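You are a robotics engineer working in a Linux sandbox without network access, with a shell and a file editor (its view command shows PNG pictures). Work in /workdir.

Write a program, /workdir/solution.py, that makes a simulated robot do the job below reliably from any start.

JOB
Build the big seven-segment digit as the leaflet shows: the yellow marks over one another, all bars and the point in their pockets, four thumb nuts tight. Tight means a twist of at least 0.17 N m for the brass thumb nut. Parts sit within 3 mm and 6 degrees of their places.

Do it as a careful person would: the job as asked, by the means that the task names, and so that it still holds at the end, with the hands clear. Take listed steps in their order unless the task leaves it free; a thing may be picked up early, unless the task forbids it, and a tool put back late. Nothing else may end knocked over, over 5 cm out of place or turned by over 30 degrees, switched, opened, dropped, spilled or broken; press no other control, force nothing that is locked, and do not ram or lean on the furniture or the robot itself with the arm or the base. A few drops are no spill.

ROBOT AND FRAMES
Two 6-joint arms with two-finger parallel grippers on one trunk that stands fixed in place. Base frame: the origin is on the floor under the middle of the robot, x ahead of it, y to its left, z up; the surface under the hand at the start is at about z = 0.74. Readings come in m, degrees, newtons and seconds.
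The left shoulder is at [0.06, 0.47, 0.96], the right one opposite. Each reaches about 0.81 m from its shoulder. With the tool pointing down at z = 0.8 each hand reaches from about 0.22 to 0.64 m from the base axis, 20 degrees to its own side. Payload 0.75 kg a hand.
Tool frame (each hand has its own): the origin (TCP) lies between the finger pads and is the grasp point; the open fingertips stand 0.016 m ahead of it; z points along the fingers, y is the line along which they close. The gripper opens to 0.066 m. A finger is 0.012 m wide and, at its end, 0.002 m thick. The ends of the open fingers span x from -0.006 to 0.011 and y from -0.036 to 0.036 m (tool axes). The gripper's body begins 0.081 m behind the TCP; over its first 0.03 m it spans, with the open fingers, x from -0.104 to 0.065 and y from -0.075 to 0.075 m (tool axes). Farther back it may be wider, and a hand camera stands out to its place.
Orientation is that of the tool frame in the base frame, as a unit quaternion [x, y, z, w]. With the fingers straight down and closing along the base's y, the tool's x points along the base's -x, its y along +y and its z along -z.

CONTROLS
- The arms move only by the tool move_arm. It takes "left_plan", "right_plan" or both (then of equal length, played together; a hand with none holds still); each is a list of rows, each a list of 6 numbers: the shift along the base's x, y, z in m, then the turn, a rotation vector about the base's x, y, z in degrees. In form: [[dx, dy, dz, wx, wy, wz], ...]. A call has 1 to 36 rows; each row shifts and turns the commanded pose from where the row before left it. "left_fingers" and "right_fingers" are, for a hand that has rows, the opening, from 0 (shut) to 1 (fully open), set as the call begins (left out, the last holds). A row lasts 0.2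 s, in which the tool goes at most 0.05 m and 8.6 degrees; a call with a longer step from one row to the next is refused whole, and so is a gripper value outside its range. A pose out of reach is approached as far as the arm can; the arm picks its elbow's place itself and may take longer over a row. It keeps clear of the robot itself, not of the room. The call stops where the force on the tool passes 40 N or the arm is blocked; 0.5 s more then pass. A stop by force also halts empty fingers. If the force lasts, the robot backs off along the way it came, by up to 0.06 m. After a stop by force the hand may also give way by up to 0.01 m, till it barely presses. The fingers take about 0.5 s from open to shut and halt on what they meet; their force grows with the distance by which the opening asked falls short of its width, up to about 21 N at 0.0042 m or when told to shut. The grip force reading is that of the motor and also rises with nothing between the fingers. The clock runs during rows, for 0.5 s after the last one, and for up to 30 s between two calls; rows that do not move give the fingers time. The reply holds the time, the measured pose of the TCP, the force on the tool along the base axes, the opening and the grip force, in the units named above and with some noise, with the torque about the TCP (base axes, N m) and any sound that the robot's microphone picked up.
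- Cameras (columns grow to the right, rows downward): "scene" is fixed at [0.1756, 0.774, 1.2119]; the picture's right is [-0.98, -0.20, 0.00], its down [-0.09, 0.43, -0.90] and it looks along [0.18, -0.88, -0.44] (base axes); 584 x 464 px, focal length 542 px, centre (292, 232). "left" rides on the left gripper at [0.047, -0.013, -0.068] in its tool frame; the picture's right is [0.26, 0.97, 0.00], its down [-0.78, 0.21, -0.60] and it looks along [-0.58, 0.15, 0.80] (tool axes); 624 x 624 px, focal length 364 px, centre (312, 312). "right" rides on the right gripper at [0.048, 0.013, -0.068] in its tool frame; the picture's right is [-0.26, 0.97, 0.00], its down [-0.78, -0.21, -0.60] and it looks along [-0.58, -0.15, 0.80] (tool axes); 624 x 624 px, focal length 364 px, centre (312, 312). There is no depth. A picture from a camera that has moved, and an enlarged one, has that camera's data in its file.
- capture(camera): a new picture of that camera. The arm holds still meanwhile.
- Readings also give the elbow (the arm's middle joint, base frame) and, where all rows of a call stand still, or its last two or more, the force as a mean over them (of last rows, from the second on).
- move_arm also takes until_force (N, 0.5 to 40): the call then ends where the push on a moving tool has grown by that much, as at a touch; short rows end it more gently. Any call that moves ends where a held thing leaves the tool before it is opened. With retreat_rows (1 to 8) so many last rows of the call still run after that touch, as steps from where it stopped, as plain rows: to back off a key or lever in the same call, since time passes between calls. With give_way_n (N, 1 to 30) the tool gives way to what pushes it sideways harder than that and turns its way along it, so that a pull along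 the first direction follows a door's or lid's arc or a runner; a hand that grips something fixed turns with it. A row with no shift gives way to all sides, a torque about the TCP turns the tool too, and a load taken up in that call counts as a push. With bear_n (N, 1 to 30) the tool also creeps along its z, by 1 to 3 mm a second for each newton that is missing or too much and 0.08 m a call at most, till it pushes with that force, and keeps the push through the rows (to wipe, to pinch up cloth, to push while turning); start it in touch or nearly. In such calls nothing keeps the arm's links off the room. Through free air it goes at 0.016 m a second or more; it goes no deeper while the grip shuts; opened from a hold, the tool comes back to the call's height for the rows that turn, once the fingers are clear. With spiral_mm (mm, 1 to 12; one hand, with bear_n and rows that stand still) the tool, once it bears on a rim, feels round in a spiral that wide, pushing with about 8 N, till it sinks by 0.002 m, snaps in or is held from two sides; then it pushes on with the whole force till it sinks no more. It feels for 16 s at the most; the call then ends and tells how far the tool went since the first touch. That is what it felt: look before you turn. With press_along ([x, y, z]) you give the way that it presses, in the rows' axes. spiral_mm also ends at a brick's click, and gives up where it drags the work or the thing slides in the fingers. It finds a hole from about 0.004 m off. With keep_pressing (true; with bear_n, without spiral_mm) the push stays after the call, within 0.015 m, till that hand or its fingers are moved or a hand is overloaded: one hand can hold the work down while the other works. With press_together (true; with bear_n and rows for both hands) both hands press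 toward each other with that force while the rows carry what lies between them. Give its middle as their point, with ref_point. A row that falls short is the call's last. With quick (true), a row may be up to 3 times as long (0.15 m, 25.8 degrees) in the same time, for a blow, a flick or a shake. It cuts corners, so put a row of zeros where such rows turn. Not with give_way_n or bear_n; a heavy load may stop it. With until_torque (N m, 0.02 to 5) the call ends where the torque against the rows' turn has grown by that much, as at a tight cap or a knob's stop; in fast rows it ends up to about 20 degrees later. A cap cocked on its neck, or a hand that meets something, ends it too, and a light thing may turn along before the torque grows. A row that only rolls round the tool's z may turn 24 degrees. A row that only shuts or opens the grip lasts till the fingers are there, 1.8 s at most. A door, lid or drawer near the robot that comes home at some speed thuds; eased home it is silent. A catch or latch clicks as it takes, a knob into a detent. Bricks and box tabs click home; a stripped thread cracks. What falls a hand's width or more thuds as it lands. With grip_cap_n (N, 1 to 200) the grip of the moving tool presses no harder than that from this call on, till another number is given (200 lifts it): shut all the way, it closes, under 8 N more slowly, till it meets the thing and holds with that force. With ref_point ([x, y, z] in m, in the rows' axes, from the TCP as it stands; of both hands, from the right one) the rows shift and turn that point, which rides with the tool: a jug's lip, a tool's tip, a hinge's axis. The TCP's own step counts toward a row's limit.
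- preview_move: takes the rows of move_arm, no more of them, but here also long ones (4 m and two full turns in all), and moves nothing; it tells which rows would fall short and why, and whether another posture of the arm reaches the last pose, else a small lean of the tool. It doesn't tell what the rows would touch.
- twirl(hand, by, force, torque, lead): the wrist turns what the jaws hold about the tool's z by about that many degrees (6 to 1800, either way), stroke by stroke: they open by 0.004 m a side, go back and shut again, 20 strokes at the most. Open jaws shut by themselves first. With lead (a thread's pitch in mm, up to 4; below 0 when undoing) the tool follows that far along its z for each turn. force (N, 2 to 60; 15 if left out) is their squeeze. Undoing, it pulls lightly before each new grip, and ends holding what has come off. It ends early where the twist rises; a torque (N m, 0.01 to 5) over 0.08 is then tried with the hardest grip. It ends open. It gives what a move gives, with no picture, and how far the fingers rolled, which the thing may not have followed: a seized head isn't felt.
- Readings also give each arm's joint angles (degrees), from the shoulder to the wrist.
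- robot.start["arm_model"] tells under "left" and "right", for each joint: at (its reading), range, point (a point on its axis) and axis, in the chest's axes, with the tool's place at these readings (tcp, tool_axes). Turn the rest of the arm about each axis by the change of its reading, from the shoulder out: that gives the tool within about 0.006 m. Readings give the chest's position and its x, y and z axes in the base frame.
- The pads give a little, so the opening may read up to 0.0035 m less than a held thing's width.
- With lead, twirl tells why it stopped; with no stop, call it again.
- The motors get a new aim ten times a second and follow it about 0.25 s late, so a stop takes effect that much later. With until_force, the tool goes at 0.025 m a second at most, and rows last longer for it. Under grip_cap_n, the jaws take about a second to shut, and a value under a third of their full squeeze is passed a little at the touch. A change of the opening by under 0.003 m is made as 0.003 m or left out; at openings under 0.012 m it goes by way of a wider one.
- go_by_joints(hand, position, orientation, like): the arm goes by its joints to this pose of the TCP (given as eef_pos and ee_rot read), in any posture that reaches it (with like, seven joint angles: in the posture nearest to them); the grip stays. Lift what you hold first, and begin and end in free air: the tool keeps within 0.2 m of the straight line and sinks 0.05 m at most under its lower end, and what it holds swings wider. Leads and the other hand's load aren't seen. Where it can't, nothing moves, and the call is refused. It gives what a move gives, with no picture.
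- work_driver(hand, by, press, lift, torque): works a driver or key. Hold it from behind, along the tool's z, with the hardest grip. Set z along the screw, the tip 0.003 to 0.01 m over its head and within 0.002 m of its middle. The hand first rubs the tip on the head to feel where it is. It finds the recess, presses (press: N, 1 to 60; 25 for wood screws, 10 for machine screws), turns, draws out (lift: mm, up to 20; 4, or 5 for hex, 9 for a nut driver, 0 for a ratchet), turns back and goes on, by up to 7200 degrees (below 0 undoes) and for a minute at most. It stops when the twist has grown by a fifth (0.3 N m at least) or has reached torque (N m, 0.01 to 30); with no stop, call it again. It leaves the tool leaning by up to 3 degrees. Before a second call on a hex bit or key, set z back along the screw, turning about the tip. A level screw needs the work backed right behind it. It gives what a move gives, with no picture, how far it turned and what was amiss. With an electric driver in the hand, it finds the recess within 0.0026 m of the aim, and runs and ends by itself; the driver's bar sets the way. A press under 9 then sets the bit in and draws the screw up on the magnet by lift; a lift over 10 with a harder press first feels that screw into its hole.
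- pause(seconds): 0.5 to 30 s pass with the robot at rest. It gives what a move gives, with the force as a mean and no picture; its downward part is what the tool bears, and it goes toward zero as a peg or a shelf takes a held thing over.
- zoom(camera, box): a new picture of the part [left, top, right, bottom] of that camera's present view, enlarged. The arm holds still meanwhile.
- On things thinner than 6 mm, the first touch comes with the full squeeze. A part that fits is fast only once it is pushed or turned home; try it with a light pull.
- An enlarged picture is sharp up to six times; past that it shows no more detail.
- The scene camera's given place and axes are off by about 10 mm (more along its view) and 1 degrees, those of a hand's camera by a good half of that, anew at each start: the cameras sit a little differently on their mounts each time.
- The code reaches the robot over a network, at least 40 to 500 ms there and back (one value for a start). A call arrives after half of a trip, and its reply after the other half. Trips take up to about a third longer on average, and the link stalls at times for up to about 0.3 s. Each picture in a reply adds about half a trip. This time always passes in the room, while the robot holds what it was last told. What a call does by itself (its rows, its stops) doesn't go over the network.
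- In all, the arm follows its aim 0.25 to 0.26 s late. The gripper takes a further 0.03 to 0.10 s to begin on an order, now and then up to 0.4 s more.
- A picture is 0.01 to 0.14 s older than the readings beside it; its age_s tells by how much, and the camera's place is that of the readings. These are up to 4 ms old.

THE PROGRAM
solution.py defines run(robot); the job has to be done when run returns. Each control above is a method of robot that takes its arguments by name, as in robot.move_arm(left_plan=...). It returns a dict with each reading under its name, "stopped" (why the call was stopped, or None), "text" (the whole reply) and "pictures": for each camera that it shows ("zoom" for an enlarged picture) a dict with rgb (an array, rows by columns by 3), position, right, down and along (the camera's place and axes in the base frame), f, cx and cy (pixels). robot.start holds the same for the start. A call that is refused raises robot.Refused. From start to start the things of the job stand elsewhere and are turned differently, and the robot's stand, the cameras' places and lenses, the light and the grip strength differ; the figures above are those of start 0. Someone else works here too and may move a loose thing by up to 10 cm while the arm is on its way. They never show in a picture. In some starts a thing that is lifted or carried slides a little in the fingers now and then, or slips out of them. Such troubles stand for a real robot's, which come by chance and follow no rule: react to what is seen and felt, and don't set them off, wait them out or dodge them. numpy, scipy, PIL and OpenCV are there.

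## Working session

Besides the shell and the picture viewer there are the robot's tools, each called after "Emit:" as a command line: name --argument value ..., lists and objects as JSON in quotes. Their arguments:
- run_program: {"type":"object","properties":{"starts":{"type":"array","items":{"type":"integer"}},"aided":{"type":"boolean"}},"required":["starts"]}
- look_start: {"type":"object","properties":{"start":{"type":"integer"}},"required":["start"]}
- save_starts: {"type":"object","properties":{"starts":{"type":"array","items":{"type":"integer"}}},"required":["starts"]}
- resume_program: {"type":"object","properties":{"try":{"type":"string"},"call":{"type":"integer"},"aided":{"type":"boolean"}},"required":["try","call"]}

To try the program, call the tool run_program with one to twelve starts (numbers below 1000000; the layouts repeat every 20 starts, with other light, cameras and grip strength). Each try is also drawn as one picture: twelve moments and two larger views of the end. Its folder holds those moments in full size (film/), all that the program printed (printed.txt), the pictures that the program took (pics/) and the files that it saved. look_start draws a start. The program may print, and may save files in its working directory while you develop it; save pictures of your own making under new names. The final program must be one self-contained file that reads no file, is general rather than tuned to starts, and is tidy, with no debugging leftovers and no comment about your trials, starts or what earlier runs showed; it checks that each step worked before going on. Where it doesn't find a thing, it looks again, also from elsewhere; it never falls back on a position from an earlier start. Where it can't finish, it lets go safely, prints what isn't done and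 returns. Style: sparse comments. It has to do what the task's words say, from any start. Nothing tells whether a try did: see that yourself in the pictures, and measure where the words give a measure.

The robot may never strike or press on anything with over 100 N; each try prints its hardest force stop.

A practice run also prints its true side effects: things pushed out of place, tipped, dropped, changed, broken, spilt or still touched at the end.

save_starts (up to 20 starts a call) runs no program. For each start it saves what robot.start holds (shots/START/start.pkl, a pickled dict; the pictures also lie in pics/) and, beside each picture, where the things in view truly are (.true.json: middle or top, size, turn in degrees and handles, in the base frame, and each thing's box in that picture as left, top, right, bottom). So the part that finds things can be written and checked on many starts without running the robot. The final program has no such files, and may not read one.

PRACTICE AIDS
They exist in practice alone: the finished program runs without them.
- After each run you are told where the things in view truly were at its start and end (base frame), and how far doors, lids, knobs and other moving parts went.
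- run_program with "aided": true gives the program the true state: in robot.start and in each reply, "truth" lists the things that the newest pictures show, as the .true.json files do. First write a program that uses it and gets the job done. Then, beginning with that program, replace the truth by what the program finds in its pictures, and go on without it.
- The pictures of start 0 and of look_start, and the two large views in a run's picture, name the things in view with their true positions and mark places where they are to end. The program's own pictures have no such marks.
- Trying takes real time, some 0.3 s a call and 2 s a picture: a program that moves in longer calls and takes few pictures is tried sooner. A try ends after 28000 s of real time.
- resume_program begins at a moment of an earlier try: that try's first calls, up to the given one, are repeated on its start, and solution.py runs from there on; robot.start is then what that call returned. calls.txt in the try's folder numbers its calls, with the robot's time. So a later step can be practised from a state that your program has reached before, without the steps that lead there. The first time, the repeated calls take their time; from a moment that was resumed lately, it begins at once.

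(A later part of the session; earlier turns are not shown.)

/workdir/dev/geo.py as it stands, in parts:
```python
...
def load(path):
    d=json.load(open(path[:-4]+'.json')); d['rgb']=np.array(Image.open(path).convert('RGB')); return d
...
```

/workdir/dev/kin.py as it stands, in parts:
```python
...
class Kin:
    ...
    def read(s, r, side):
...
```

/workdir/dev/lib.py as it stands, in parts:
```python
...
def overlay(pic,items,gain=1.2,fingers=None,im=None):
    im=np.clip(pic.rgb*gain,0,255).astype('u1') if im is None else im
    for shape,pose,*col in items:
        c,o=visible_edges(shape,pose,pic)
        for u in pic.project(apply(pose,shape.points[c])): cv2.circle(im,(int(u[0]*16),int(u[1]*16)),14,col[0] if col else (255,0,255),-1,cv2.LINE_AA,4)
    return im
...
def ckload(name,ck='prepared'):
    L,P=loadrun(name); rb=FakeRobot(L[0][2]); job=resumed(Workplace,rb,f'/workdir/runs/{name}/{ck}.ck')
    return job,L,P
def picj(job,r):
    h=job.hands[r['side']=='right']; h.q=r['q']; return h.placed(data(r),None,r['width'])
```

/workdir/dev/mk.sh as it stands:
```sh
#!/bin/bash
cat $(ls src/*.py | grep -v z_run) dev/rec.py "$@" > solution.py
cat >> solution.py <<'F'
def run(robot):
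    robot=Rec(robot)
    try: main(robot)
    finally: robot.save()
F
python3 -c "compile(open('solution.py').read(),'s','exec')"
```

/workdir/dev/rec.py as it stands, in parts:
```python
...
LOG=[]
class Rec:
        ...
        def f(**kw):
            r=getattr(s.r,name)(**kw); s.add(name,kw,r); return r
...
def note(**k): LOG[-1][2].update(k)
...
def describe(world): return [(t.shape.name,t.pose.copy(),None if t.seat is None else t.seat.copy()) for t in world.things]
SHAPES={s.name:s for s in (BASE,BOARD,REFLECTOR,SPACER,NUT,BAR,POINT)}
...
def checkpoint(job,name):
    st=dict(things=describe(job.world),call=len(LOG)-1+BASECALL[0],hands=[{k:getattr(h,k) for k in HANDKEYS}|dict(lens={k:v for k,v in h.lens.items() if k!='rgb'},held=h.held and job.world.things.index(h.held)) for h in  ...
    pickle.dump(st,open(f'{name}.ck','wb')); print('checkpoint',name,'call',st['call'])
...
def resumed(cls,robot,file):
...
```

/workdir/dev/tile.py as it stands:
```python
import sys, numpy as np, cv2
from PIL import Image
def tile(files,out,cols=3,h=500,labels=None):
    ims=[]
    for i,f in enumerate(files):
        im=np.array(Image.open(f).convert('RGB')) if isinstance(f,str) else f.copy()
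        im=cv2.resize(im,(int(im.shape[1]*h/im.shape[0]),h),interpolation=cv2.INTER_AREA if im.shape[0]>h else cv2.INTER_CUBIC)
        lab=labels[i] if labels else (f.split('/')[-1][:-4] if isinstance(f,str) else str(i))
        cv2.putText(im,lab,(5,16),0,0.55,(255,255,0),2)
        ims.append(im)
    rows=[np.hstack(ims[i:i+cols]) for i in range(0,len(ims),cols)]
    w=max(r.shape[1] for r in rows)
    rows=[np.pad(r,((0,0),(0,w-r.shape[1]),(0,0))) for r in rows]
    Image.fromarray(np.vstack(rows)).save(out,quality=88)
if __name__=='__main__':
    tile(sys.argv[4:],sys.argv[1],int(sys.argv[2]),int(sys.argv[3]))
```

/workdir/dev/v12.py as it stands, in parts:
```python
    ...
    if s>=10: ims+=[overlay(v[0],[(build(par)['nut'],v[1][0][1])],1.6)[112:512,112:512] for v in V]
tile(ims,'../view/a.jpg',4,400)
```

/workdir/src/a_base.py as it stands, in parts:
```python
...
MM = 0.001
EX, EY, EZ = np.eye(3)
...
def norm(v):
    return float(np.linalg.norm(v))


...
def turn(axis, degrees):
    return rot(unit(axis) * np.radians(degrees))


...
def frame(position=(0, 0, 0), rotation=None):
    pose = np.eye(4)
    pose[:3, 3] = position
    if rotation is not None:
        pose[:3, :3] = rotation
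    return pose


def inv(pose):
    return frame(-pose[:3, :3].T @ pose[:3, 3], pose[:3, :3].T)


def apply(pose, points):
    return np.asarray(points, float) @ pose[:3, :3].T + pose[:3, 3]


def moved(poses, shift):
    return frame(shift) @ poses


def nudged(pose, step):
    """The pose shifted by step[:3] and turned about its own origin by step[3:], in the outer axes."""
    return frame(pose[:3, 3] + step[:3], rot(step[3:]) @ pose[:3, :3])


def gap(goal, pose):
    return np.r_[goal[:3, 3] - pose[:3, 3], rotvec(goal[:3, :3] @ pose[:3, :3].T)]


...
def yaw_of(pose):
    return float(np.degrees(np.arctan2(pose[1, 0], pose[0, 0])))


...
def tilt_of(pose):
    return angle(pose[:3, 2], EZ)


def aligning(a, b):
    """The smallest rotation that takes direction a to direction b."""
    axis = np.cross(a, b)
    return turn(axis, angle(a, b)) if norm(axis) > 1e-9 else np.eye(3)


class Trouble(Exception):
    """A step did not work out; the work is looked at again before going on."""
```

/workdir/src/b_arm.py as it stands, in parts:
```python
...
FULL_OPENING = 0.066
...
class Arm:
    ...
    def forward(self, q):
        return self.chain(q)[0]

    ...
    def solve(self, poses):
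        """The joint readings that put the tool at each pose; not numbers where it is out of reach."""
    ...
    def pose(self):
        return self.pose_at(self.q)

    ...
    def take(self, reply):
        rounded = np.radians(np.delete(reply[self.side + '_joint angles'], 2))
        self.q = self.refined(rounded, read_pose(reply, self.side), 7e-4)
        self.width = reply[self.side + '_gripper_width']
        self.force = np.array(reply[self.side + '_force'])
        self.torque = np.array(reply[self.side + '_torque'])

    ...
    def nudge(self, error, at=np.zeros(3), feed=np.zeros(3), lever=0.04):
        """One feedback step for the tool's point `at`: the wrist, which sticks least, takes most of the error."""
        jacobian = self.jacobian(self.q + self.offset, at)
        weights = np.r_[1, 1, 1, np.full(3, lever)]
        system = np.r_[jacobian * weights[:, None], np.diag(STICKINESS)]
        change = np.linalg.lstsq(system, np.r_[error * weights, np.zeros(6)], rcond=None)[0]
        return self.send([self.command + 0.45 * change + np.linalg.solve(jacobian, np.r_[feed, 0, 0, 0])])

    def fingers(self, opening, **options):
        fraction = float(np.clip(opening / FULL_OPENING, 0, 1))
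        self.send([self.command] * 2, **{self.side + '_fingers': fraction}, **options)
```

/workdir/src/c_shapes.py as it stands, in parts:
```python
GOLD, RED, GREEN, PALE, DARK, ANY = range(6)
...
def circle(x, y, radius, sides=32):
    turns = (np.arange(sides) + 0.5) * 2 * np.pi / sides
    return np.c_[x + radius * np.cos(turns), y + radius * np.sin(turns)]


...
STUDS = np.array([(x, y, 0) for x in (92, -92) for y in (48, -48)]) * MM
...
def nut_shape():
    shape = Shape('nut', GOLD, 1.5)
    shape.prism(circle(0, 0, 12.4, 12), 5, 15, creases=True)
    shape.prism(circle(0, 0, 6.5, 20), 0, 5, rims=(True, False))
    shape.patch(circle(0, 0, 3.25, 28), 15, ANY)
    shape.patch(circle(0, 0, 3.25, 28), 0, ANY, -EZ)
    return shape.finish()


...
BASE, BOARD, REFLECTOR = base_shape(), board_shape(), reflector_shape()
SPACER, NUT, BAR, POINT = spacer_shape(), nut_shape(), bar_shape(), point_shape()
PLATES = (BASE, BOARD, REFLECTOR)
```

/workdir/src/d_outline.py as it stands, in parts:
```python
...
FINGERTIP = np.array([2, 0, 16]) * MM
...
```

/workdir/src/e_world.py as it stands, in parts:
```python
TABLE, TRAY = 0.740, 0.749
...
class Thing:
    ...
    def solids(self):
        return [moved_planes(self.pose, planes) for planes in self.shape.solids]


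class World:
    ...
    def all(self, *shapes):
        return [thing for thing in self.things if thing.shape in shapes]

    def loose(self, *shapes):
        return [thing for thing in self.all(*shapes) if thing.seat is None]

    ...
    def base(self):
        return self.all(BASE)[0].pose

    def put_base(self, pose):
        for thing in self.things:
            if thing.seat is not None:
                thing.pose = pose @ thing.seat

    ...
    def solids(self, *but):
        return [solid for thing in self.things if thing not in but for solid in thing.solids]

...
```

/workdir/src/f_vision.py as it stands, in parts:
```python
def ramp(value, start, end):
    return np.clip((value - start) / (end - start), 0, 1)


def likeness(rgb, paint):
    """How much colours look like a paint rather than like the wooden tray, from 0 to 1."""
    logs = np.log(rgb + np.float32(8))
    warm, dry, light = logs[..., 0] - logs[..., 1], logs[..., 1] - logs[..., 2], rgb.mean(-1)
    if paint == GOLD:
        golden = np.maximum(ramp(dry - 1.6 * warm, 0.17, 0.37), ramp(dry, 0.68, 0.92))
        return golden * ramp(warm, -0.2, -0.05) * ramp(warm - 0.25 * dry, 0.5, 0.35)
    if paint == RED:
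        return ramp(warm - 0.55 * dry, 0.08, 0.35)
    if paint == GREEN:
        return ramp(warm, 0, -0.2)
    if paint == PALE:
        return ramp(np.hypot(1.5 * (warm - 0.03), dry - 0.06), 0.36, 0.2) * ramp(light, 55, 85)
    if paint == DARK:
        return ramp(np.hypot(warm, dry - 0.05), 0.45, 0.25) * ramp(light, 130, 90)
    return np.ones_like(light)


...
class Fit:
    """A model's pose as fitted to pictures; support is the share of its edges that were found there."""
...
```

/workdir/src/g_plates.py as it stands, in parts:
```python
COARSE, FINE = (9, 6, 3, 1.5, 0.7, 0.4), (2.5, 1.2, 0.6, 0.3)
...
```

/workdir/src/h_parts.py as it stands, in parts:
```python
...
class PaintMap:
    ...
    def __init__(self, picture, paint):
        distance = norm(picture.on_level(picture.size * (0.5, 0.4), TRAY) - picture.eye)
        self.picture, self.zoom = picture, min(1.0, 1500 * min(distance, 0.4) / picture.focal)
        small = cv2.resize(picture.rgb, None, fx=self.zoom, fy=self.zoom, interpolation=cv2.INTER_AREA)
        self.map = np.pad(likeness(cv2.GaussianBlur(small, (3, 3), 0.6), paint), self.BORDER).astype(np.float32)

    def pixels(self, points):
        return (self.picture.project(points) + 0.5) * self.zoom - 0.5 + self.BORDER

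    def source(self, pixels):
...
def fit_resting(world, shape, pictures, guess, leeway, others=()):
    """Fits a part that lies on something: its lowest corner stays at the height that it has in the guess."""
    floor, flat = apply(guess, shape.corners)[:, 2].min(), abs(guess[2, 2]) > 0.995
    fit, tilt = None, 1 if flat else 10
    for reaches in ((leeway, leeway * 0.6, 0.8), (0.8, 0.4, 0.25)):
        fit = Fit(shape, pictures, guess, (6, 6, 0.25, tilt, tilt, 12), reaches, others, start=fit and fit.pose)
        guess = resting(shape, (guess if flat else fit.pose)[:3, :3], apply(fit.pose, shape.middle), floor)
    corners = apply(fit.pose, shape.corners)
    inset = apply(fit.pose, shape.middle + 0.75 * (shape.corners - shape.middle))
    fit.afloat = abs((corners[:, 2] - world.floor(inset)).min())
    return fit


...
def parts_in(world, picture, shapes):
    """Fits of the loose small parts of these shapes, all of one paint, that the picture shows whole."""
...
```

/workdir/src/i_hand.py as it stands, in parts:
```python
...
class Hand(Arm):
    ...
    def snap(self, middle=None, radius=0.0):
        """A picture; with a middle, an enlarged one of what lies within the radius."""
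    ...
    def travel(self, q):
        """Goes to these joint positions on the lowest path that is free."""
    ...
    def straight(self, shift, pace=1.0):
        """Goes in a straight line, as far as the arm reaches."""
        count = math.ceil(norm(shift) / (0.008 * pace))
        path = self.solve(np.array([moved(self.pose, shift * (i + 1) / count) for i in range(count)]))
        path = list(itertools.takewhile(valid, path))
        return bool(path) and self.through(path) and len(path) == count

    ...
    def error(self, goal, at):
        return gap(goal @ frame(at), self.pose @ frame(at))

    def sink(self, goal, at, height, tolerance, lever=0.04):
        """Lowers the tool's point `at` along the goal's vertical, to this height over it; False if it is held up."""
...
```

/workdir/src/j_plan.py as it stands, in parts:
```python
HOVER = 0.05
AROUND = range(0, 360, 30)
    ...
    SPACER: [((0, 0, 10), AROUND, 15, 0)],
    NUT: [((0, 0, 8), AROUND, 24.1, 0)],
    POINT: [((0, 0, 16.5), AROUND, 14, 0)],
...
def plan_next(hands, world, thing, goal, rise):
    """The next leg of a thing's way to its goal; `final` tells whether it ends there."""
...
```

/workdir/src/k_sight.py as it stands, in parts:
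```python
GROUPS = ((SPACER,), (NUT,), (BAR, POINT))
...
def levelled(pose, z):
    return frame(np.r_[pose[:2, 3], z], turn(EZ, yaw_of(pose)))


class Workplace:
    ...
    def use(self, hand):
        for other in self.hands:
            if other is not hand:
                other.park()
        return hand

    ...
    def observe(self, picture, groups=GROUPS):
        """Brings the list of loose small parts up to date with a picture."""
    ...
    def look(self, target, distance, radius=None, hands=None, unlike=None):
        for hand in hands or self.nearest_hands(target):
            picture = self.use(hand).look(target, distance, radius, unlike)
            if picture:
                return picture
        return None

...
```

View /workdir/view/a.jpg

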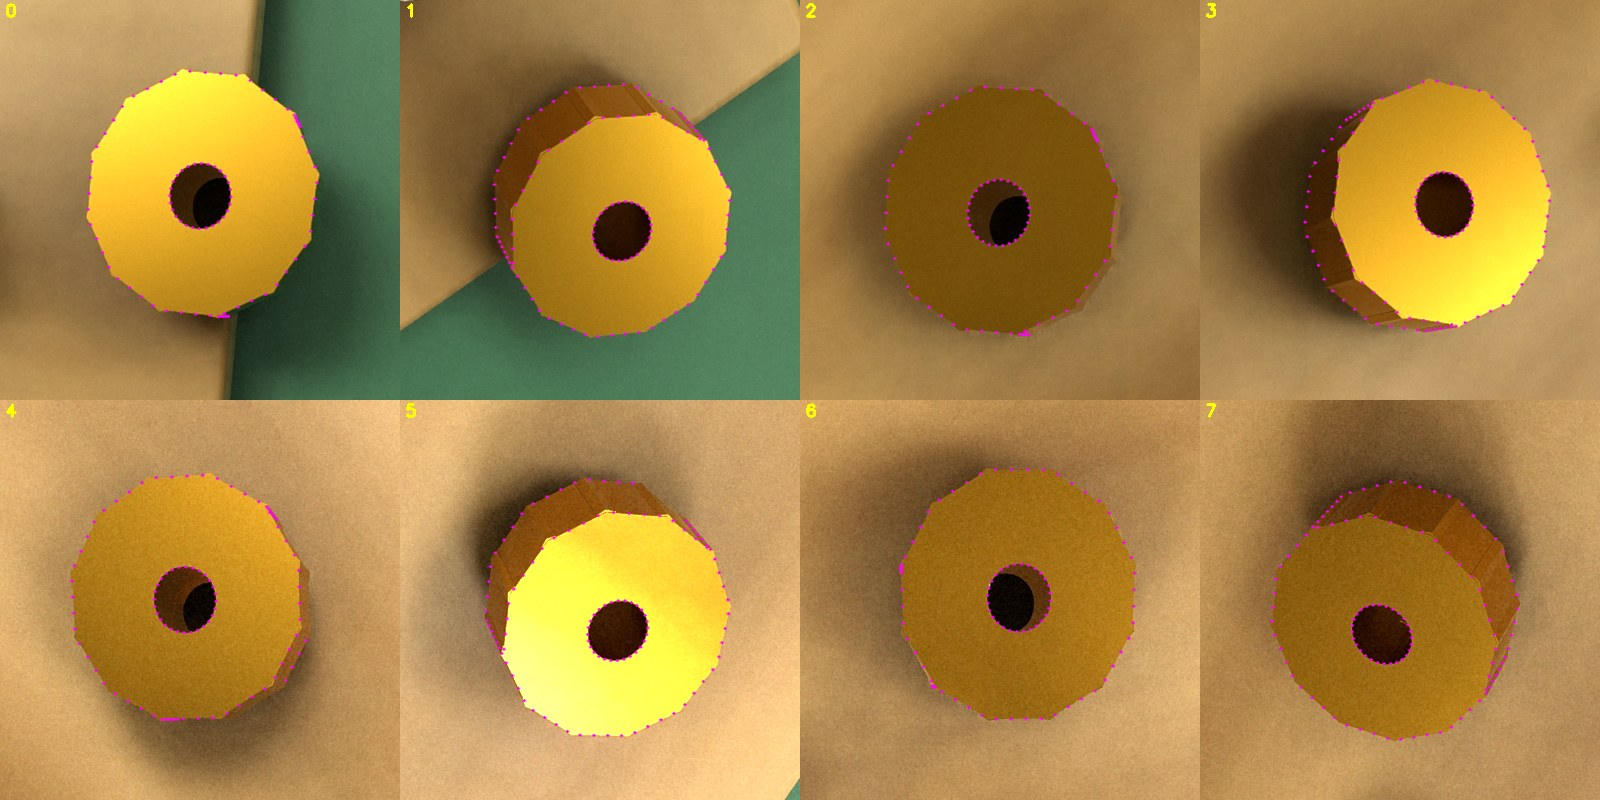

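```bash
cd /workdir && python3 - <<'E'
s=open('src/c_shapes.py').read()
s=s.replace("circle(0, 0, 12.4, 12), 5, 15","circle(0, 0, 12.5, 12), 5, 15").replace("circle(0, 0, 3.25, 28)","circle(0, 0, 3.3, 28)")
open('src/c_shapes.py','w').write(s)
s=open('src/h_parts.py').read()
s=s.replace('''    fit, tilt = None, 1 if flat else 10''','''    fit, tilt = None, 0.3 if flat else 10''')
s=s.replace("(6, 6, 0.25, tilt, tilt, 12)","(6, 6, 0.5, tilt, tilt, 12)")
s=s.replace('''    corners = apply(fit.pose, shape.corners)
''','''    if shape in (SPACER, POINT):
        x, y, _ = fit.pose[:3, 2]
        heading = yaw_of(guess) if flat else math.degrees(math.atan2(y, x))
        fit.pose[:3, :3] = guess[:3, :3] if flat else turn(EZ, heading) @ turn(EY, tilt_of(fit.pose))
    corners = apply(fit.pose, shape.corners)
''')
open('src/h_parts.py','w').write(s)
s=open('src/j_plan.py').read()
s=s.replace("NUT: [((0, 0, 8), AROUND, 24.1, 0)]","NUT: [((0, 0, 9.5), AROUND, 24.1, 0)]")
open('src/j_plan.py','w').write(s)
E
cat > src/l_carry.py <<'E'


STUD_TIP = 0.068


class Carrier(Workplace):
    """Picks things up and puts them down."""

    def examine(self, thing):
        """Looks closely at a small part's place; gives the part as it is now, with the picture."""
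        picture = self.look(thing.middle, 0.15, 0.06)
        if picture:
            self.observe(picture, [shapes for shapes in GROUPS if thing.shape in shapes])
        if thing in self.world.things:
            self.world.things.remove(thing)
        near = [other for other in self.world.loose(thing.shape) if norm(other.middle - thing.middle) < 0.015]
        if not near:
            raise Trouble('the ' + thing.shape.name + ' is not where it was')
        return near[0], picture

    def pick(self, thing, plan, earlier):
        hand, shape = self.use(plan.hand), thing.shape
        if hand.width < FULL_OPENING - 0.004:
            hand.fingers(FULL_OPENING)
        hand.travel(hand.solve(moved(thing.pose @ plan.grasp, EZ * HOVER)))
        picture = hand.snap(thing.middle, shape.radius + 0.015)
        others = self.world.solids(thing)
        fit = Fit(shape, [picture], thing.pose, (2, 2, 1, 1, 1, 2), FINE, others)
        print(f'pick {shape.name} {hand.side} s{fit.support:.2f}', (gap(fit.pose, thing.pose) * np.repeat([1e3, 57.3], 3)).round(1), end=' ')  #dbg
        if fit.support < 0.5 or norm(gap(fit.pose, thing.pose)[:3]) > 0.005:
            raise Trouble('the ' + shape.name + ' has moved')
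        thing.pose = Fit(shape, [picture, earlier], thing.pose, (2, 2, 1.5, 0.5, 0.5, 2), FINE[1:], others).pose
        hand.fingers(plan.width + 0.012)
        goal = thing.pose @ plan.grasp
        hand.sink(goal, FINGERTIP, 0.0, 1.2 * MM)
        print('err', (hand.error(goal, FINGERTIP) * np.repeat([1e3, 57.3], 3)).round(1), end=' ')  #dbg
        hand.fingers(0)
        print(f'w{hand.width * 1e3:.1f}')  #dbg
        if abs(hand.width + MM - plan.width) > 0.003:
            hand.fingers(plan.width + 0.012)
            hand.straight(EZ * HOVER)
            raise Trouble('the ' + shape.name + ' was missed')
        grip, pinched = inv(hand.pose) @ thing.pose, apply(plan.grasp, FINGERTIP)
        rotation = aligning(grip[:3, :3] @ plan.grasp[:3, 1], EY) @ grip[:3, :3]
        hand.held, hand.grip = thing, frame(apply(grip, pinched) * (1, 0, 1) - rotation @ pinched, rotation)
        hand.straight(EZ * HOVER)

    def check_grip(self, hand, picture):
        """Measures how the load sits in the fingers."""
        shape, tool = hand.held.shape, picture.tool
        fit = Fit(shape, [picture], tool @ hand.grip, (2, 0.7, 2, 2, 4, 2), FINE, axes=tool[:3, :3])
        print(f'  grip s{fit.support:.2f} n{fit.matches:.0f}', (gap(inv(tool) @ fit.pose, hand.grip) * np.repeat([1e3, 57.3], 3)).round(1), end=' ')  #dbg
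        hand.grip, hand.held.pose = inv(tool) @ fit.pose, fit.pose
        return fit

    def check_base(self, picture, hand):
        world = self.world
        fit = Fit(BASE, [picture], levelled(world.base, TRAY), (2, 2, 1, 0.2, 0.2, 0.5), FINE, world.solids(*world.all(BASE)))
        print(f'base s{fit.support:.2f} n{fit.matches:.0f}', (gap(fit.pose, world.base) * np.repeat([1e3, 57.3], 3)).round(1))  #dbg
        world.put_base(fit.pose)
        return fit

    def release(self, hand, rise=HOVER):
        hand.held.pose = hand.pose @ hand.grip
        hand.fingers(hand.width + 0.011)
        hand.held = None
        hand.straight(EZ * rise)
E
cat > dev/x10.py <<'E'
def main(robot):
    job=resumed(Carrier,robot,CK); W=job.world
    for t in W.loose(SPACER):
        if apply(inv(W.base),t.middle)[1]<.22: W.things.remove(t)
    for stud in (2,0,3):
        t=W.loose(SPACER)[0]
        t,pic=job.examine(t)
        seat=frame(STUDS[stud]+EZ*.012)
        plan=plan_next(job.hands,W,t,W.base@seat,.09); h=plan.hand
        print('plan',plan.final,round(plan.cost,1),round(180-tilt_of(plan.goal@plan.grasp)))
        job.pick(t,plan,pic)
        seat=inv(W.base)@plan.goal
        h.travel(h.solve(moved(W.base@seat@inv(h.grip),EZ*.086)))
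        p=h.snap(); note(tag='hover'); job.check_grip(h,p); job.check_base(p,h)
        goal=W.base@seat@inv(h.grip); at=apply(inv(goal),apply(W.base@seat,SPACER.middle)-EZ*.01)
        ok=h.sink(goal,at,.059,.5*MM); print('  entry',ok,h.error(goal,at)*np.repeat([1e3,57.3],3),len(LOG))
        h.snap(apply(h.pose,at),.03); note(tag='entry')
        ok=h.sink(goal,at,.048,1*MM); print('  in',ok,h.error(goal,at)*np.repeat([1e3,57.3],3),len(LOG))
        if not ok: h.snap(apply(h.pose,at),.03); h.straight(EZ*.03); break
        for k in range(4):
            h.nudge(np.zeros(6),at,-EZ*.012); print('   ',h.error(goal,at)*np.repeat([1e3,57.3],3),h.force,h.stopped)
        job.release(h,.075); t.seat=seat; t.pose=W.base@seat
        h.snap(); note(tag='after')
    checkpoint(job,'spacers')
E
cat > dev/mkr.sh <<'E'
#!/bin/bash
# mkr.sh experiment checkpoint-file
echo "CK='/workdir/runs/$2'" > /tmp/ck.py; cd /workdir; dev/mk.sh /tmp/ck.py $1
python3 -c "import pickle;print('call',pickle.load(open('/workdir/runs/$2','rb'))['call'])"
E
chmod +x dev/mkr.sh; dev/mkr.sh dev/x10.py 013_start0/prepared.ck; sed -n '50,55p' runs/013_start0/calls.txt | cut -c1-150
```

```text
call 52
50 163.8 s capture
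51 168.4 s move_arm
52 168.5 s capture
53 176.8 s move_arm
54 181.8 s move_arm
55 181.9 s zoom
```

Emit:
resume_program --try "013_start0" --call 52 --aided true

```text
start 0: the program crashed; ended at 180 s after 3 calls; force stops 0; side effects: none; picture: runs/014_start0/film.png
truly, at the start (base frame, m): green lamp board middle [0.385, 0.075, 0.765], turned -90.0 degrees; black reflector middle [0.385, -0.235, 0.759], turned -90.0 degrees; red decimal point middle [0.452, -0.435, 0.76], turned 37.0 degrees; red segment bar middle [0.295, -0.345, 0.76], turned -90.0 degrees; red segment bar middle [0.295, -0.42, 0.76], turned -90.0 degrees; red segment bar middle [0.347, -0.345, 0.76], turned -90.0 degrees; red segment bar middle [0.347, -0.42, 0.76], turned -90.0 degrees; red segment bar middle [0.399, -0.345, 0.76], turned -90.0 degrees; red segment bar middle [0.399, -0.42, 0.76], turned -90.0 degrees; red segment bar middle [0.451, -0.345, 0.76], turned -90.0 degrees; white spacer middle [0.385, 0.21, 0.759], turned -107.0 degrees; white spacer middle [0.445, 0.201, 0.759], turned 56.0 degrees; white spacer middle [0.338, 0.251, 0.759], turned -104.0 degrees; white spacer middle [0.269, 0.297, 0.759], turned -108.0 degrees; brass thumb nut middle [0.293, 0.231, 0.756], turned 104.0 degrees; brass thumb nut middle [0.31, 0.321, 0.747], turned -73.0 degrees
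truly, at the end (base frame, m): green lamp board middle [0.385, 0.075, 0.765], turned -90.0 degrees; black reflector middle [0.385, -0.235, 0.759], turned -90.0 degrees; red decimal point middle [0.452, -0.435, 0.76], turned 37.0 degrees; red segment bar middle [0.295, -0.345, 0.76], turned -90.0 degrees; red segment bar middle [0.295, -0.42, 0.76], turned -90.0 degrees; red segment bar middle [0.347, -0.345, 0.76], turned -90.0 degrees; red segment bar middle [0.347, -0.42, 0.76], turned -90.0 degrees; red segment bar middle [0.399, -0.345, 0.76], turned -90.0 degrees; red segment bar middle [0.399, -0.42, 0.76], turned -90.0 degrees; red segment bar middle [0.451, -0.345, 0.76], turned -90.0 degrees; white spacer middle [0.385, 0.21, 0.759], turned -107.0 degrees; white spacer middle [0.445, 0.201, 0.759], turned 56.0 degrees; white spacer middle [0.338, 0.251, 0.759], turned -104.0 degrees; white spacer middle [0.269, 0.297, 0.759], turned -108.0 degrees; brass thumb nut middle [0.293, 0.231, 0.756], turned 104.0 degrees; brass thumb nut middle [0.31, 0.321, 0.747], turned -73.0 degrees
Traceback (most recent call last):
  File "solution.py", line 1378, in run
    try: main(robot)
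         ~~~~^^^^^^^
  File "solution.py", line 1358, in main
    t,pic=job.examine(t)
          ~~~~~~~~~~~^^^
  File "solution.py", line 1257, in examine
    raise Trouble('the ' + thing.shape.name + ' is not where it was')
<run_path>.Trouble: the spacer is not where it was
```

```bash
cd /workdir/dev; cat > v13.py <<'E'
from lib import *
job,L,P=ckload('014_start0','resumed'); W=job.world
print([r['file'][-14:] for r in P], os.listdir('../runs/014_start0/pics')[:10])
r=P[0]; p=picj(job,r); F=parts_in(W,p,(SPACER,)); print([(f.support,f.cover,f.pose[:3,3]) for f in F],[t.middle for t in W.loose(SPACER)])
tile([overlay(p,[(t.shape,t.pose) for t in W.loose(SPACER)]),np.repeat((likeness(p.rgb,PALE)*255).astype('u1')[...,None],3,2)],'../view/a.jpg',2,400)
E
python3 v13.py
```

```text
['/073_right.png'] ['073_right.png', '077_zoom.png', '073_right.json', '077_zoom.json']
[] [array([0.27, 0.3 , 0.76]), array([0.34, 0.25, 0.76])]
```

View /workdir/view/a.jpg

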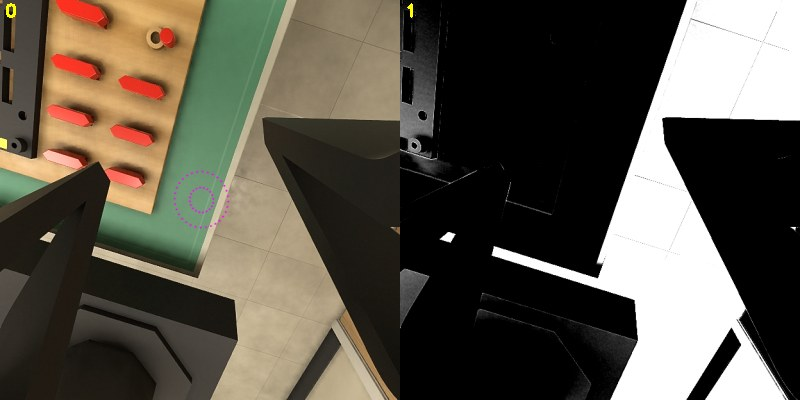

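```bash
cd /workdir/dev; sed -i 's/for f,r in zip(F,P): r\[.file.\]=f/for f,r in zip(F[::-1],P[::-1]): r["file"]=f/' lib.py; cat >> v13.py <<'E'
job,L,P=ckload('013_start0'); ims=[p.rgb.astype('u1'),np.repeat((likeness(p.rgb,PALE)*255).astype('u1')[...,None],3,2)]
for r in P[8:11]:
    p=picj(job,r); ims+=[p.rgb.astype('u1'),np.repeat((likeness(p.rgb,PALE)*255).astype('u1')[...,None],3,2)]
tile(ims,'../view/a.jpg',4,330)
E
python3 v13.py
```

```text
['s/077_zoom.png'] ['073_right.png', '077_zoom.png', '073_right.json', '077_zoom.json']
[] [array([0.27, 0.3 , 0.76]), array([0.34, 0.25, 0.76])]
```

View /workdir/view/a.jpg

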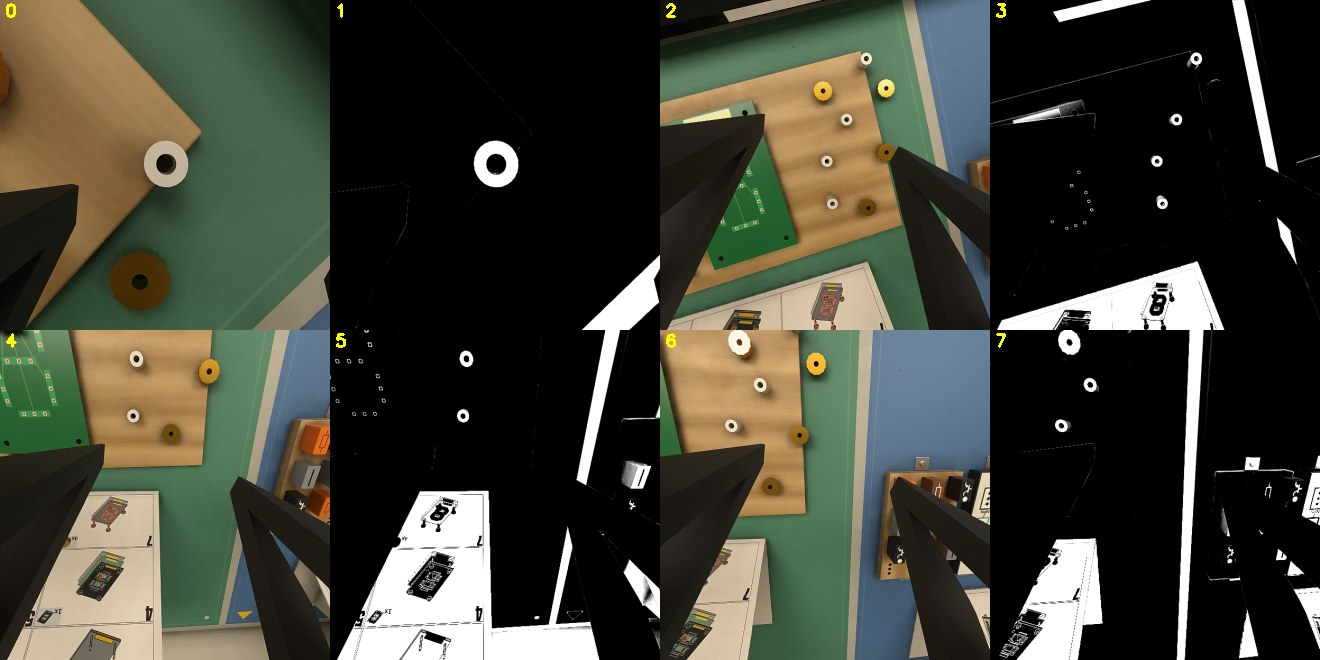

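```bash
cd /workdir && python3 - <<'E'
s=open('src/h_parts.py').read()
s=s.replace('''0.6), paint), self.BORDER).astype(np.float32)
''','''0.6), paint), self.BORDER).astype(np.float32)
        for outline in cv2.findContours((self.map > 0.5).astype(np.uint8), cv2.RETR_LIST, cv2.CHAIN_APPROX_NONE)[0]:
            if 0 < cv2.contourArea(outline, True) < (0.011 * picture.focal * self.zoom / min(distance, 0.4)) ** 2:
                cv2.fillPoly(self.map, [outline], 1)
''')
open('src/h_parts.py','w').write(s)
s=open('src/f_vision.py').read()
s=s.replace('''        return golden * ramp(warm, -0.2, -0.05) * ramp(warm - 0.25 * dry, 0.5, 0.35)''','''        glare = ramp(rgb[..., :2].min(-1), 240, 250)
        return np.maximum(glare, golden * ramp(warm, -0.2, -0.05) * ramp(warm - 0.25 * dry, 0.5, 0.35))''')
open('src/f_vision.py','w').write(s)
E
cd dev; cat > v14.py <<'E'
from lib import *
for s in (0,2,3,7,10,11):
    job,L,P=ckload(f'013_start{s}'); W=job.world; W.things=W.all(*PLATES); o=[]
    for r in P[8:11]+P[19:22]:
        job.observe(picj(job,r)); o.append([len(W.loose(x)) for x in (SPACER,NUT,BAR,POINT)])
    print(s,o)
    st=pickle.load(open(f'../runs/013_start{s}/prepared.ck','rb')); st['things']=describe(W); pickle.dump(st,open(f'../runs/013_start{s}/prepared.ck','wb'))
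E
python3 v14.py; cd ..; dev/mkr.sh dev/x10.py 013_start0/prepared.ck
```

```text
0 [[4, 3, 0, 0], [4, 4, 0, 0], [4, 4, 0, 0], [4, 4, 4, 0], [4, 4, 7, 1], [4, 4, 7, 1]]
2 [[3, 2, 0, 0], [4, 4, 0, 0], [4, 4, 0, 0], [4, 4, 4, 0], [4, 4, 7, 1], [4, 4, 7, 1]]
3 [[4, 4, 0, 0], [4, 4, 0, 0], [4, 4, 0, 0], [4, 4, 5, 0], [4, 4, 7, 1], [4, 4, 7, 1]]
7 [[4, 3, 0, 0], [4, 4, 0, 0], [4, 4, 0, 0], [4, 4, 4, 1], [4, 4, 7, 1], [4, 4, 7, 1]]
10 [[4, 3, 0, 0], [4, 4, 0, 0], [4, 4, 0, 0], [4, 4, 5, 0], [4, 4, 7, 1], [4, 4, 7, 1]]
11 [[2, 4, 0, 0], [4, 4, 0, 0], [4, 4, 0, 0], [4, 4, 5, 0], [4, 4, 7, 1], [4, 4, 7, 1]]
call 52
```

Emit:
resume_program --try "013_start0" --call 52 --aided true

```text
start 0: the program ran to its end; ended at 231 s after 43 calls; force stops 0; side effects: bd spacer is still touched; picture: runs/015_start0/film.png
truly, at the start (base frame, m): green lamp board middle [0.385, 0.075, 0.765], turned -90.0 degrees; black reflector middle [0.385, -0.235, 0.759], turned -90.0 degrees; red decimal point middle [0.452, -0.435, 0.76], turned 37.0 degrees; red segment bar middle [0.295, -0.345, 0.76], turned -90.0 degrees; red segment bar middle [0.295, -0.42, 0.76], turned -90.0 degrees; red segment bar middle [0.347, -0.345, 0.76], turned -90.0 degrees; red segment bar middle [0.347, -0.42, 0.76], turned -90.0 degrees; red segment bar middle [0.399, -0.345, 0.76], turned -90.0 degrees; red segment bar middle [0.399, -0.42, 0.76], turned -90.0 degrees; red segment bar middle [0.451, -0.345, 0.76], turned -90.0 degrees; white spacer middle [0.385, 0.21, 0.759], turned -107.0 degrees; white spacer middle [0.445, 0.201, 0.759], turned 56.0 degrees; white spacer middle [0.338, 0.251, 0.759], turned -104.0 degrees; white spacer middle [0.269, 0.297, 0.759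], turned -108.0 degrees; brass thumb nut middle [0.293, 0.231, 0.756], turned 104.0 degrees; brass thumb nut middle [0.31, 0.321, 0.747], turned -73.0 degrees
truly, at the end (base frame, m): green lamp board middle [0.385, 0.075, 0.765], turned -90.0 degrees; black reflector middle [0.385, -0.235, 0.759], turned -90.0 degrees; red decimal point middle [0.452, -0.435, 0.76], turned 37.0 degrees; red segment bar middle [0.295, -0.345, 0.76], turned -90.0 degrees; red segment bar middle [0.295, -0.42, 0.76], turned -90.0 degrees; red segment bar middle [0.347, -0.345, 0.76], turned -90.0 degrees; red segment bar middle [0.347, -0.42, 0.76], turned -90.0 degrees; red segment bar middle [0.399, -0.345, 0.76], turned -90.0 degrees; red segment bar middle [0.399, -0.42, 0.76], turned -90.0 degrees; red segment bar middle [0.451, -0.345, 0.76], turned -90.0 degrees; white spacer middle [0.385, 0.21, 0.759], turned -107.0 degrees; white spacer middle [0.445, 0.201, 0.759], turned 56.0 degrees; white spacer middle [0.338, 0.251, 0.759], turned -104.0 degrees; white spacer middle [0.291, -0.034, 0.85], turned -125.0 degrees; brass thumb nut middle [0.293, 0.231, 0.756], turned 104.0 degrees; brass thumb nut middle [0.31, 0.321, 0.747], turned -73.0 degrees
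plan True 0.0 0
pick spacer left s0.82 [ 0.3 -0.7  0.  -0.   0.2  0.2] err [-0.5 -0.1 -0.2 -1.8 -0.4 -0.1] w13.3
  grip s0.86 n55 [ 0.4 -0.2 -0.1 -0.4 -0.2  0. ] base s0.88 n141 [-0.4  0.   0.5 -0.   0.1  0.2]
  entry True [  0.83  -0.1  -56.92  -1.37  -0.91   0.08] 37
  in False [ -0.07   2.45 -56.06  -0.8   -0.4    0.22] 42
checkpoint spacers call 95
```

```bash
cd /workdir/dev; cat >> lib.py <<'E'
def errs(L,a,b):
    for i in range(a,min(b,len(L))):
        n,k,r=L[i]; sd='left' if 'left_plan' in k else 'right'
        print(i,n[:4],(r['err']*np.repeat([1e3,57.3],3)).round(1) if 'err' in r else '',round(r.get('lag',0)*1e3,1),r.get(sd+'_force',''),r.get('stopped') or '')
def heldov(job,r,gain=1.3):
    p=picj(job,r); it=[(SHAPES[n],T) for n,T,s in r['things'] if not r['held'] or n!=r['held'][0] or s is not None]
    if r['held']: it.append((SHAPES[r['held'][0]],p.tool@r['held'][1],(0,255,255)))
    return overlay(p,it,gain)
E
cat > v15.py <<'E'
from lib import *
job,L,P=ckload(sys.argv[1],'resumed')
errs(L,int(sys.argv[2]),int(sys.argv[3]))
tile([heldov(job,P[int(i)]) for i in sys.argv[4:]],'../view/a.jpg',4,450)
E
python3 v15.py 015_start0 5 44 1 2 3 4
```

```text
5 zoom  0.0  
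6 move [  1.3   0.  -50.5  -3.2  -2.    0.5] 0.0 [2.7, -2.4, -1.1] 
7 move [ -0.9   1.9 -47.1  -2.6  -1.3   0.6] 4.6 [-0.4, -0.8, 1.6] 
8 move [ -1.2   1.  -39.2  -2.7  -1.1   0.5] 4.7 [0.7, -0.6, 2.1] 
9 move [  0.2   0.6 -31.8  -2.5  -1.    0.3] 5.3 [0.9, 0.2, 1.9] 
10 move [  1.1   0.1 -23.6  -2.5  -1.1   0.4] 5.1 [0.3, -1.0, 1.3] 
11 move [  2.1  -0.6 -15.7  -2.5  -1.1   0.4] 5.2 [0.5, -1.6, 2.2] 
12 move [ 1.  -0.2 -9.9 -2.4 -0.8  0.3] 4.9 [0.0, 0.1, 2.4] 
13 move [-0.4  0.9 -7.  -2.1 -0.5 -0.2] 5.5 [1.8, -0.3, 2.1] 
14 move [-0.4  0.9 -4.8 -2.  -0.4 -0.2] 5.6 [0.6, -0.5, 1.5] 
15 move [-0.2  0.5 -3.6 -2.  -0.4 -0.2] 6.2 [-0.8, -0.5, 2.7] 
16 move [ 0.6 -0.8 -2.2 -2.2 -0.6 -0.3] 6.0 [0.3, -0.8, 1.5] 
17 move [-0.5  0.  -1.5 -2.  -0.3 -0.1] 6.6 [0.1, -1.1, 1.6] 
18 move [-0.5 -0.1 -0.2 -1.8 -0.4 -0.1] 6.4 [0.4, -1.3, 1.3] 
19 move  0.0 [0.6, -1.6, 6.3] 
20 move  0.0 [-0.3, 1.1, -2.4] 
21 move  0.0 [-2.3, 5.3, 0.1] 
22 move  0.0 [-3.4, 6.7, -0.5] 
23 capt [ -5.1   2.6 -71.6   0.3  -0.7   0.7] 0.0  
24 move [ -3.6   1.7 -71.5  -0.1  -1.1   0.7] 0.0 [-3.5, 8.0, 0.7] 
25 move [ -2.2   0.7 -71.5  -0.6  -1.4   0.3] 0.0 [-4.1, 8.3, 0.4] 
26 move [ -1.9   3.1 -70.6  -0.1  -1.2   0.3] 3.4 [1.1, -1.2, 1.3] 
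27 move [ -0.7   1.5 -70.4  -0.5  -1.5  -0.2] 3.3 [-1.0, 4.1, 1.0] 
28 move [ -0.8   1.6 -67.6  -0.5  -1.3  -0.2] 4.5 [0.3, 0.7, 0.9] 
29 move [ -0.4   1.3 -65.3  -0.6  -1.1  -0.2] 5.2 [1.0, -1.3, 0.3] 
30 move [ -0.1   0.7 -62.5  -0.6  -1.1  -0.2] 4.6 [1.2, -1.2, 1.1] 
31 move [  0.8  -1.7 -58.4  -1.4  -1.3  -0.1] 1.7 [-1.2, 1.6, 0.9] 
32 move [  0.4  -2.1 -57.6  -1.6  -1.3  -0. ] 0.9 [-2.8, 7.8, 0.2] 
33 move [ -0.6   0.4 -57.6  -1.   -1.   -0. ] 1.0 [0.6, -0.6, 0.2] 
34 move [ -0.5   0.4 -57.6  -1.   -1.   -0. ] 1.0 [1.5, -0.6, 0.3] 
35 move [ -0.4   0.7 -57.1  -0.9  -1.    0. ] 0.4 [1.3, -2.6, 0.9] 
36 move [  0.8  -0.1 -56.9  -1.4  -0.9   0.1] 0.2 [-1.3, 2.4, -0.8] 
37 zoom [  0.8  -0.1 -56.9  -1.4  -0.9   0.1] 0.0  
38 move [  0.6   0.4 -56.8  -1.2  -0.8   0.1] 3.0 [-1.7, 3.2, 0.9] 
39 move [ -0.1   2.  -56.6  -0.8  -0.7   0.1] 5.9 [-0.2, -0.6, 1.1] 
40 move [ -0.1   2.1 -56.2  -0.9  -0.5   0.2] 8.5 [-0.7, 1.2, 5.8] 
41 move [ -0.1   2.5 -56.1  -0.8  -0.4   0.2] 11.2 [1.5, -3.5, 10.6] 
42 zoom  0.0  
43 move  0.0 [-0.6, 0.7, -2.8] 
```

View /workdir/view/a.jpg

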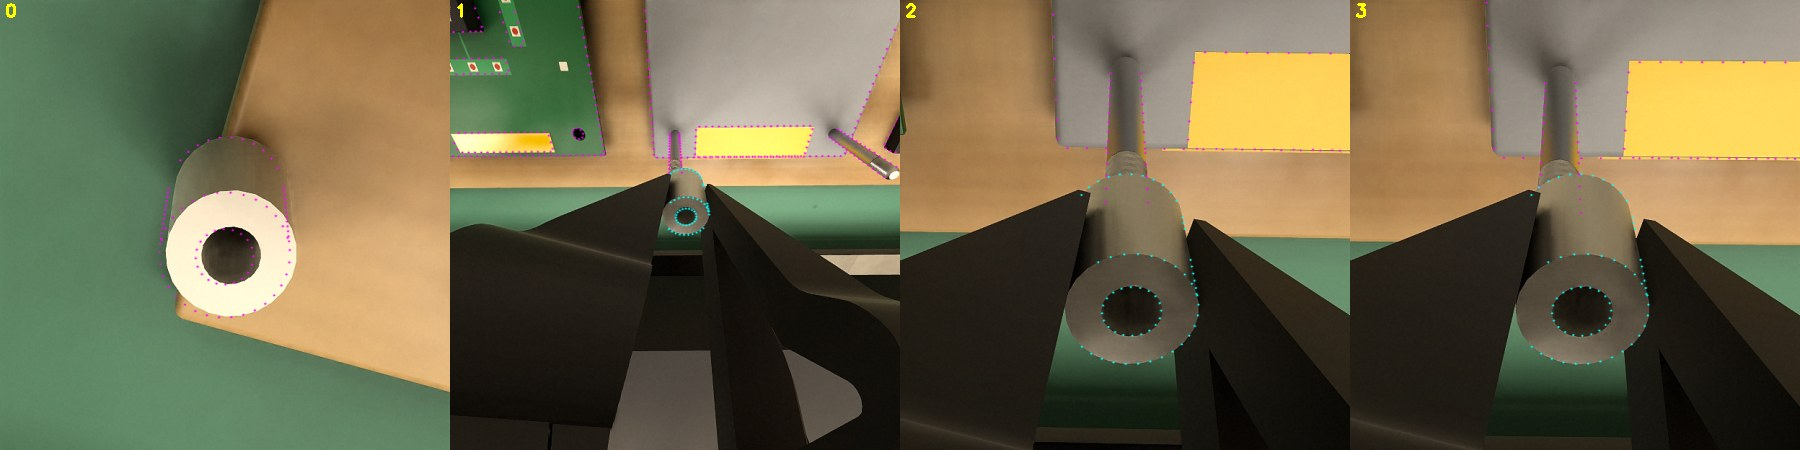

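```bash
cd /workdir/dev; cat > m13.py <<'E'
from lib import *
job,L,P=ckload(sys.argv[1],'resumed'); h=job.hands[0]; cmd=h.forward(h.command); off=h.offset; sh=h.shift; h.offset=h.offset*0; h.shift=h.shift*0; prev=None
for i,(n,k,r) in enumerate(L):
    if n=='move_arm' and 'left_plan' in k:
        for row in k['left_plan']: cmd=nudged(cmd,np.array(row)*np.repeat([1,np.pi/180],3))
        h.take(r); c=np.degrees(h.solve(cmd)); q=np.degrees(h.q)
        if prev is not None and i>=int(sys.argv[2]): print(i,'dc',c-prev[0],'dq',q-prev[1],'lag',q-c,round(r['time'],1))
        prev=c,q
print(q)
E
python3 m13.py 015_start0 21
```

```text
21 dc [ 15.36  26.06 -50.35   0.5   24.36   5.83] dq [ 14.88  26.53 -50.55   0.71  23.61   4.81] lag [ 0.04  0.35 -0.93 -0.74  3.36  0.49] 209.3
22 dc [  9.81  16.65 -32.17   0.32  15.56   3.72] dq [  9.76  17.61 -33.48   0.49  15.84   3.39] lag [-0.01  1.31 -2.23 -0.57  3.64  0.16] 214.7
24 dc [ 0.09 -0.01  0.02  0.17  0.49  0.36] dq [ 0.03  0.18 -0.33  0.18  0.68 -0.  ] lag [-0.07  1.5  -2.58 -0.56  3.83 -0.21] 215.7
25 dc [ 0.08 -0.01  0.02  0.07  0.32  0.38] dq [ 0.04  0.17 -0.31  0.12  0.69  0.43] lag [-0.11  1.68 -2.91 -0.51  4.2  -0.15] 216.5
26 dc [ 0.08  0.22  0.43 -0.01 -0.5   0.19] dq [ 0.13  0.03  0.11 -0.   -0.69  0.07] lag [-0.06  1.5  -3.23 -0.5   4.01 -0.28] 217.3
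27 dc [ 0.06 -0.01  0.02 -0.11  0.37  0.23] dq [ 0.01 -0.03  0.09  0.11  0.41  0.52] lag [-0.11  1.48 -3.16 -0.28  4.04  0.01] 218.1
28 dc [ 0.06  0.2   0.38 -0.17 -0.43 -0.01] dq [ 0.06  0.12  0.31 -0.18 -0.51  0.1 ] lag [-0.11  1.39 -3.23 -0.3   3.97  0.12] 219.0
29 dc [ 0.05  0.16  0.29 -0.13 -0.27 -0.03] dq [ 0.1   0.03  0.41 -0.2  -0.41  0.07] lag [-0.06  1.26 -3.11 -0.36  3.82  0.22] 219.8
30 dc [ 0.04  0.12  0.21 -0.12 -0.2  -0.01] dq [ 0.01  0.01  0.52  0.   -0.5   0.  ] lag [-0.09  1.16 -2.8  -0.24  3.52  0.23] 220.6
31 dc [ 0.04  0.06  0.12 -0.13 -0.13 -0.01] dq [ 0.02  0.4   0.05 -0.1   0.33 -0.05] lag [-0.11  1.49 -2.86 -0.21  3.98  0.19] 221.4
32 dc [ 0.03 -0.01  0.02 -0.09 -0.25  0.02] dq [ 0.01  0.24 -0.29 -0.14  0.27 -0.03] lag [-0.14  1.75 -3.18 -0.26  4.51  0.14] 222.2
33 dc [ 0.03 -0.02  0.02 -0.04 -0.28  0.04] dq [ 0.   -0.02  0.01  0.01 -0.67 -0.  ] lag [-0.17  1.75 -3.19 -0.21  4.11  0.1 ] 223.0
34 dc [ 0.03 -0.01  0.02 -0.04  0.03  0.04] dq [ 0.01 -0.    0.    0.    0.    0.  ] lag [-0.2   1.76 -3.21 -0.17  4.09  0.06] 223.8
35 dc [ 0.03 -0.01  0.02 -0.05  0.02  0.04] dq [ 0.04  0.    0.1  -0.02 -0.19  0.01] lag [-0.2   1.77 -3.13 -0.13  3.87  0.03] 224.6
36 dc [ 0.03 -0.01  0.02 -0.07  0.05  0.05] dq [ 0.18  0.04 -0.04 -0.25  0.34  0.17] lag [-0.05  1.83 -3.19 -0.31  4.16  0.14] 225.4
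38 dc [ 0.    0.18  0.26 -0.09 -0.52  0.06] dq [ 0.01 -0.    0.02 -0.01 -0.18  0.  ] lag [-0.04  1.64 -3.42 -0.23  4.5   0.09] 226.3
39 dc [ 0.    0.18  0.26 -0.1  -0.45  0.06] dq [-0.01  0.02 -0.01  0.02 -0.44 -0.  ] lag [-0.05  1.48 -3.69 -0.11  4.51  0.02] 227.1
40 dc [ 0.    0.18  0.25 -0.1  -0.25  0.06] dq [ 0.1   0.03  0.03 -0.24 -0.07  0.01] lag [ 0.04  1.33 -3.92 -0.25  4.69 -0.03] 227.9
41 dc [-0.01  0.17  0.24 -0.06 -0.22  0.1 ] dq [ 0.02 -0.04  0.1  -0.   -0.19  0.01] lag [ 0.07  1.13 -4.06 -0.19  4.72 -0.12] 228.7
43 dc [-0.13 -2.59 -4.59  0.28  5.46 -0.28] dq [-0.03 -0.23 -4.01  0.22  5.51  0.01] lag [ 0.17  3.49 -3.48 -0.26  4.78  0.16] 230.5
[  65.47   49.97   48.39   -0.27   85.02 -132.27]
```

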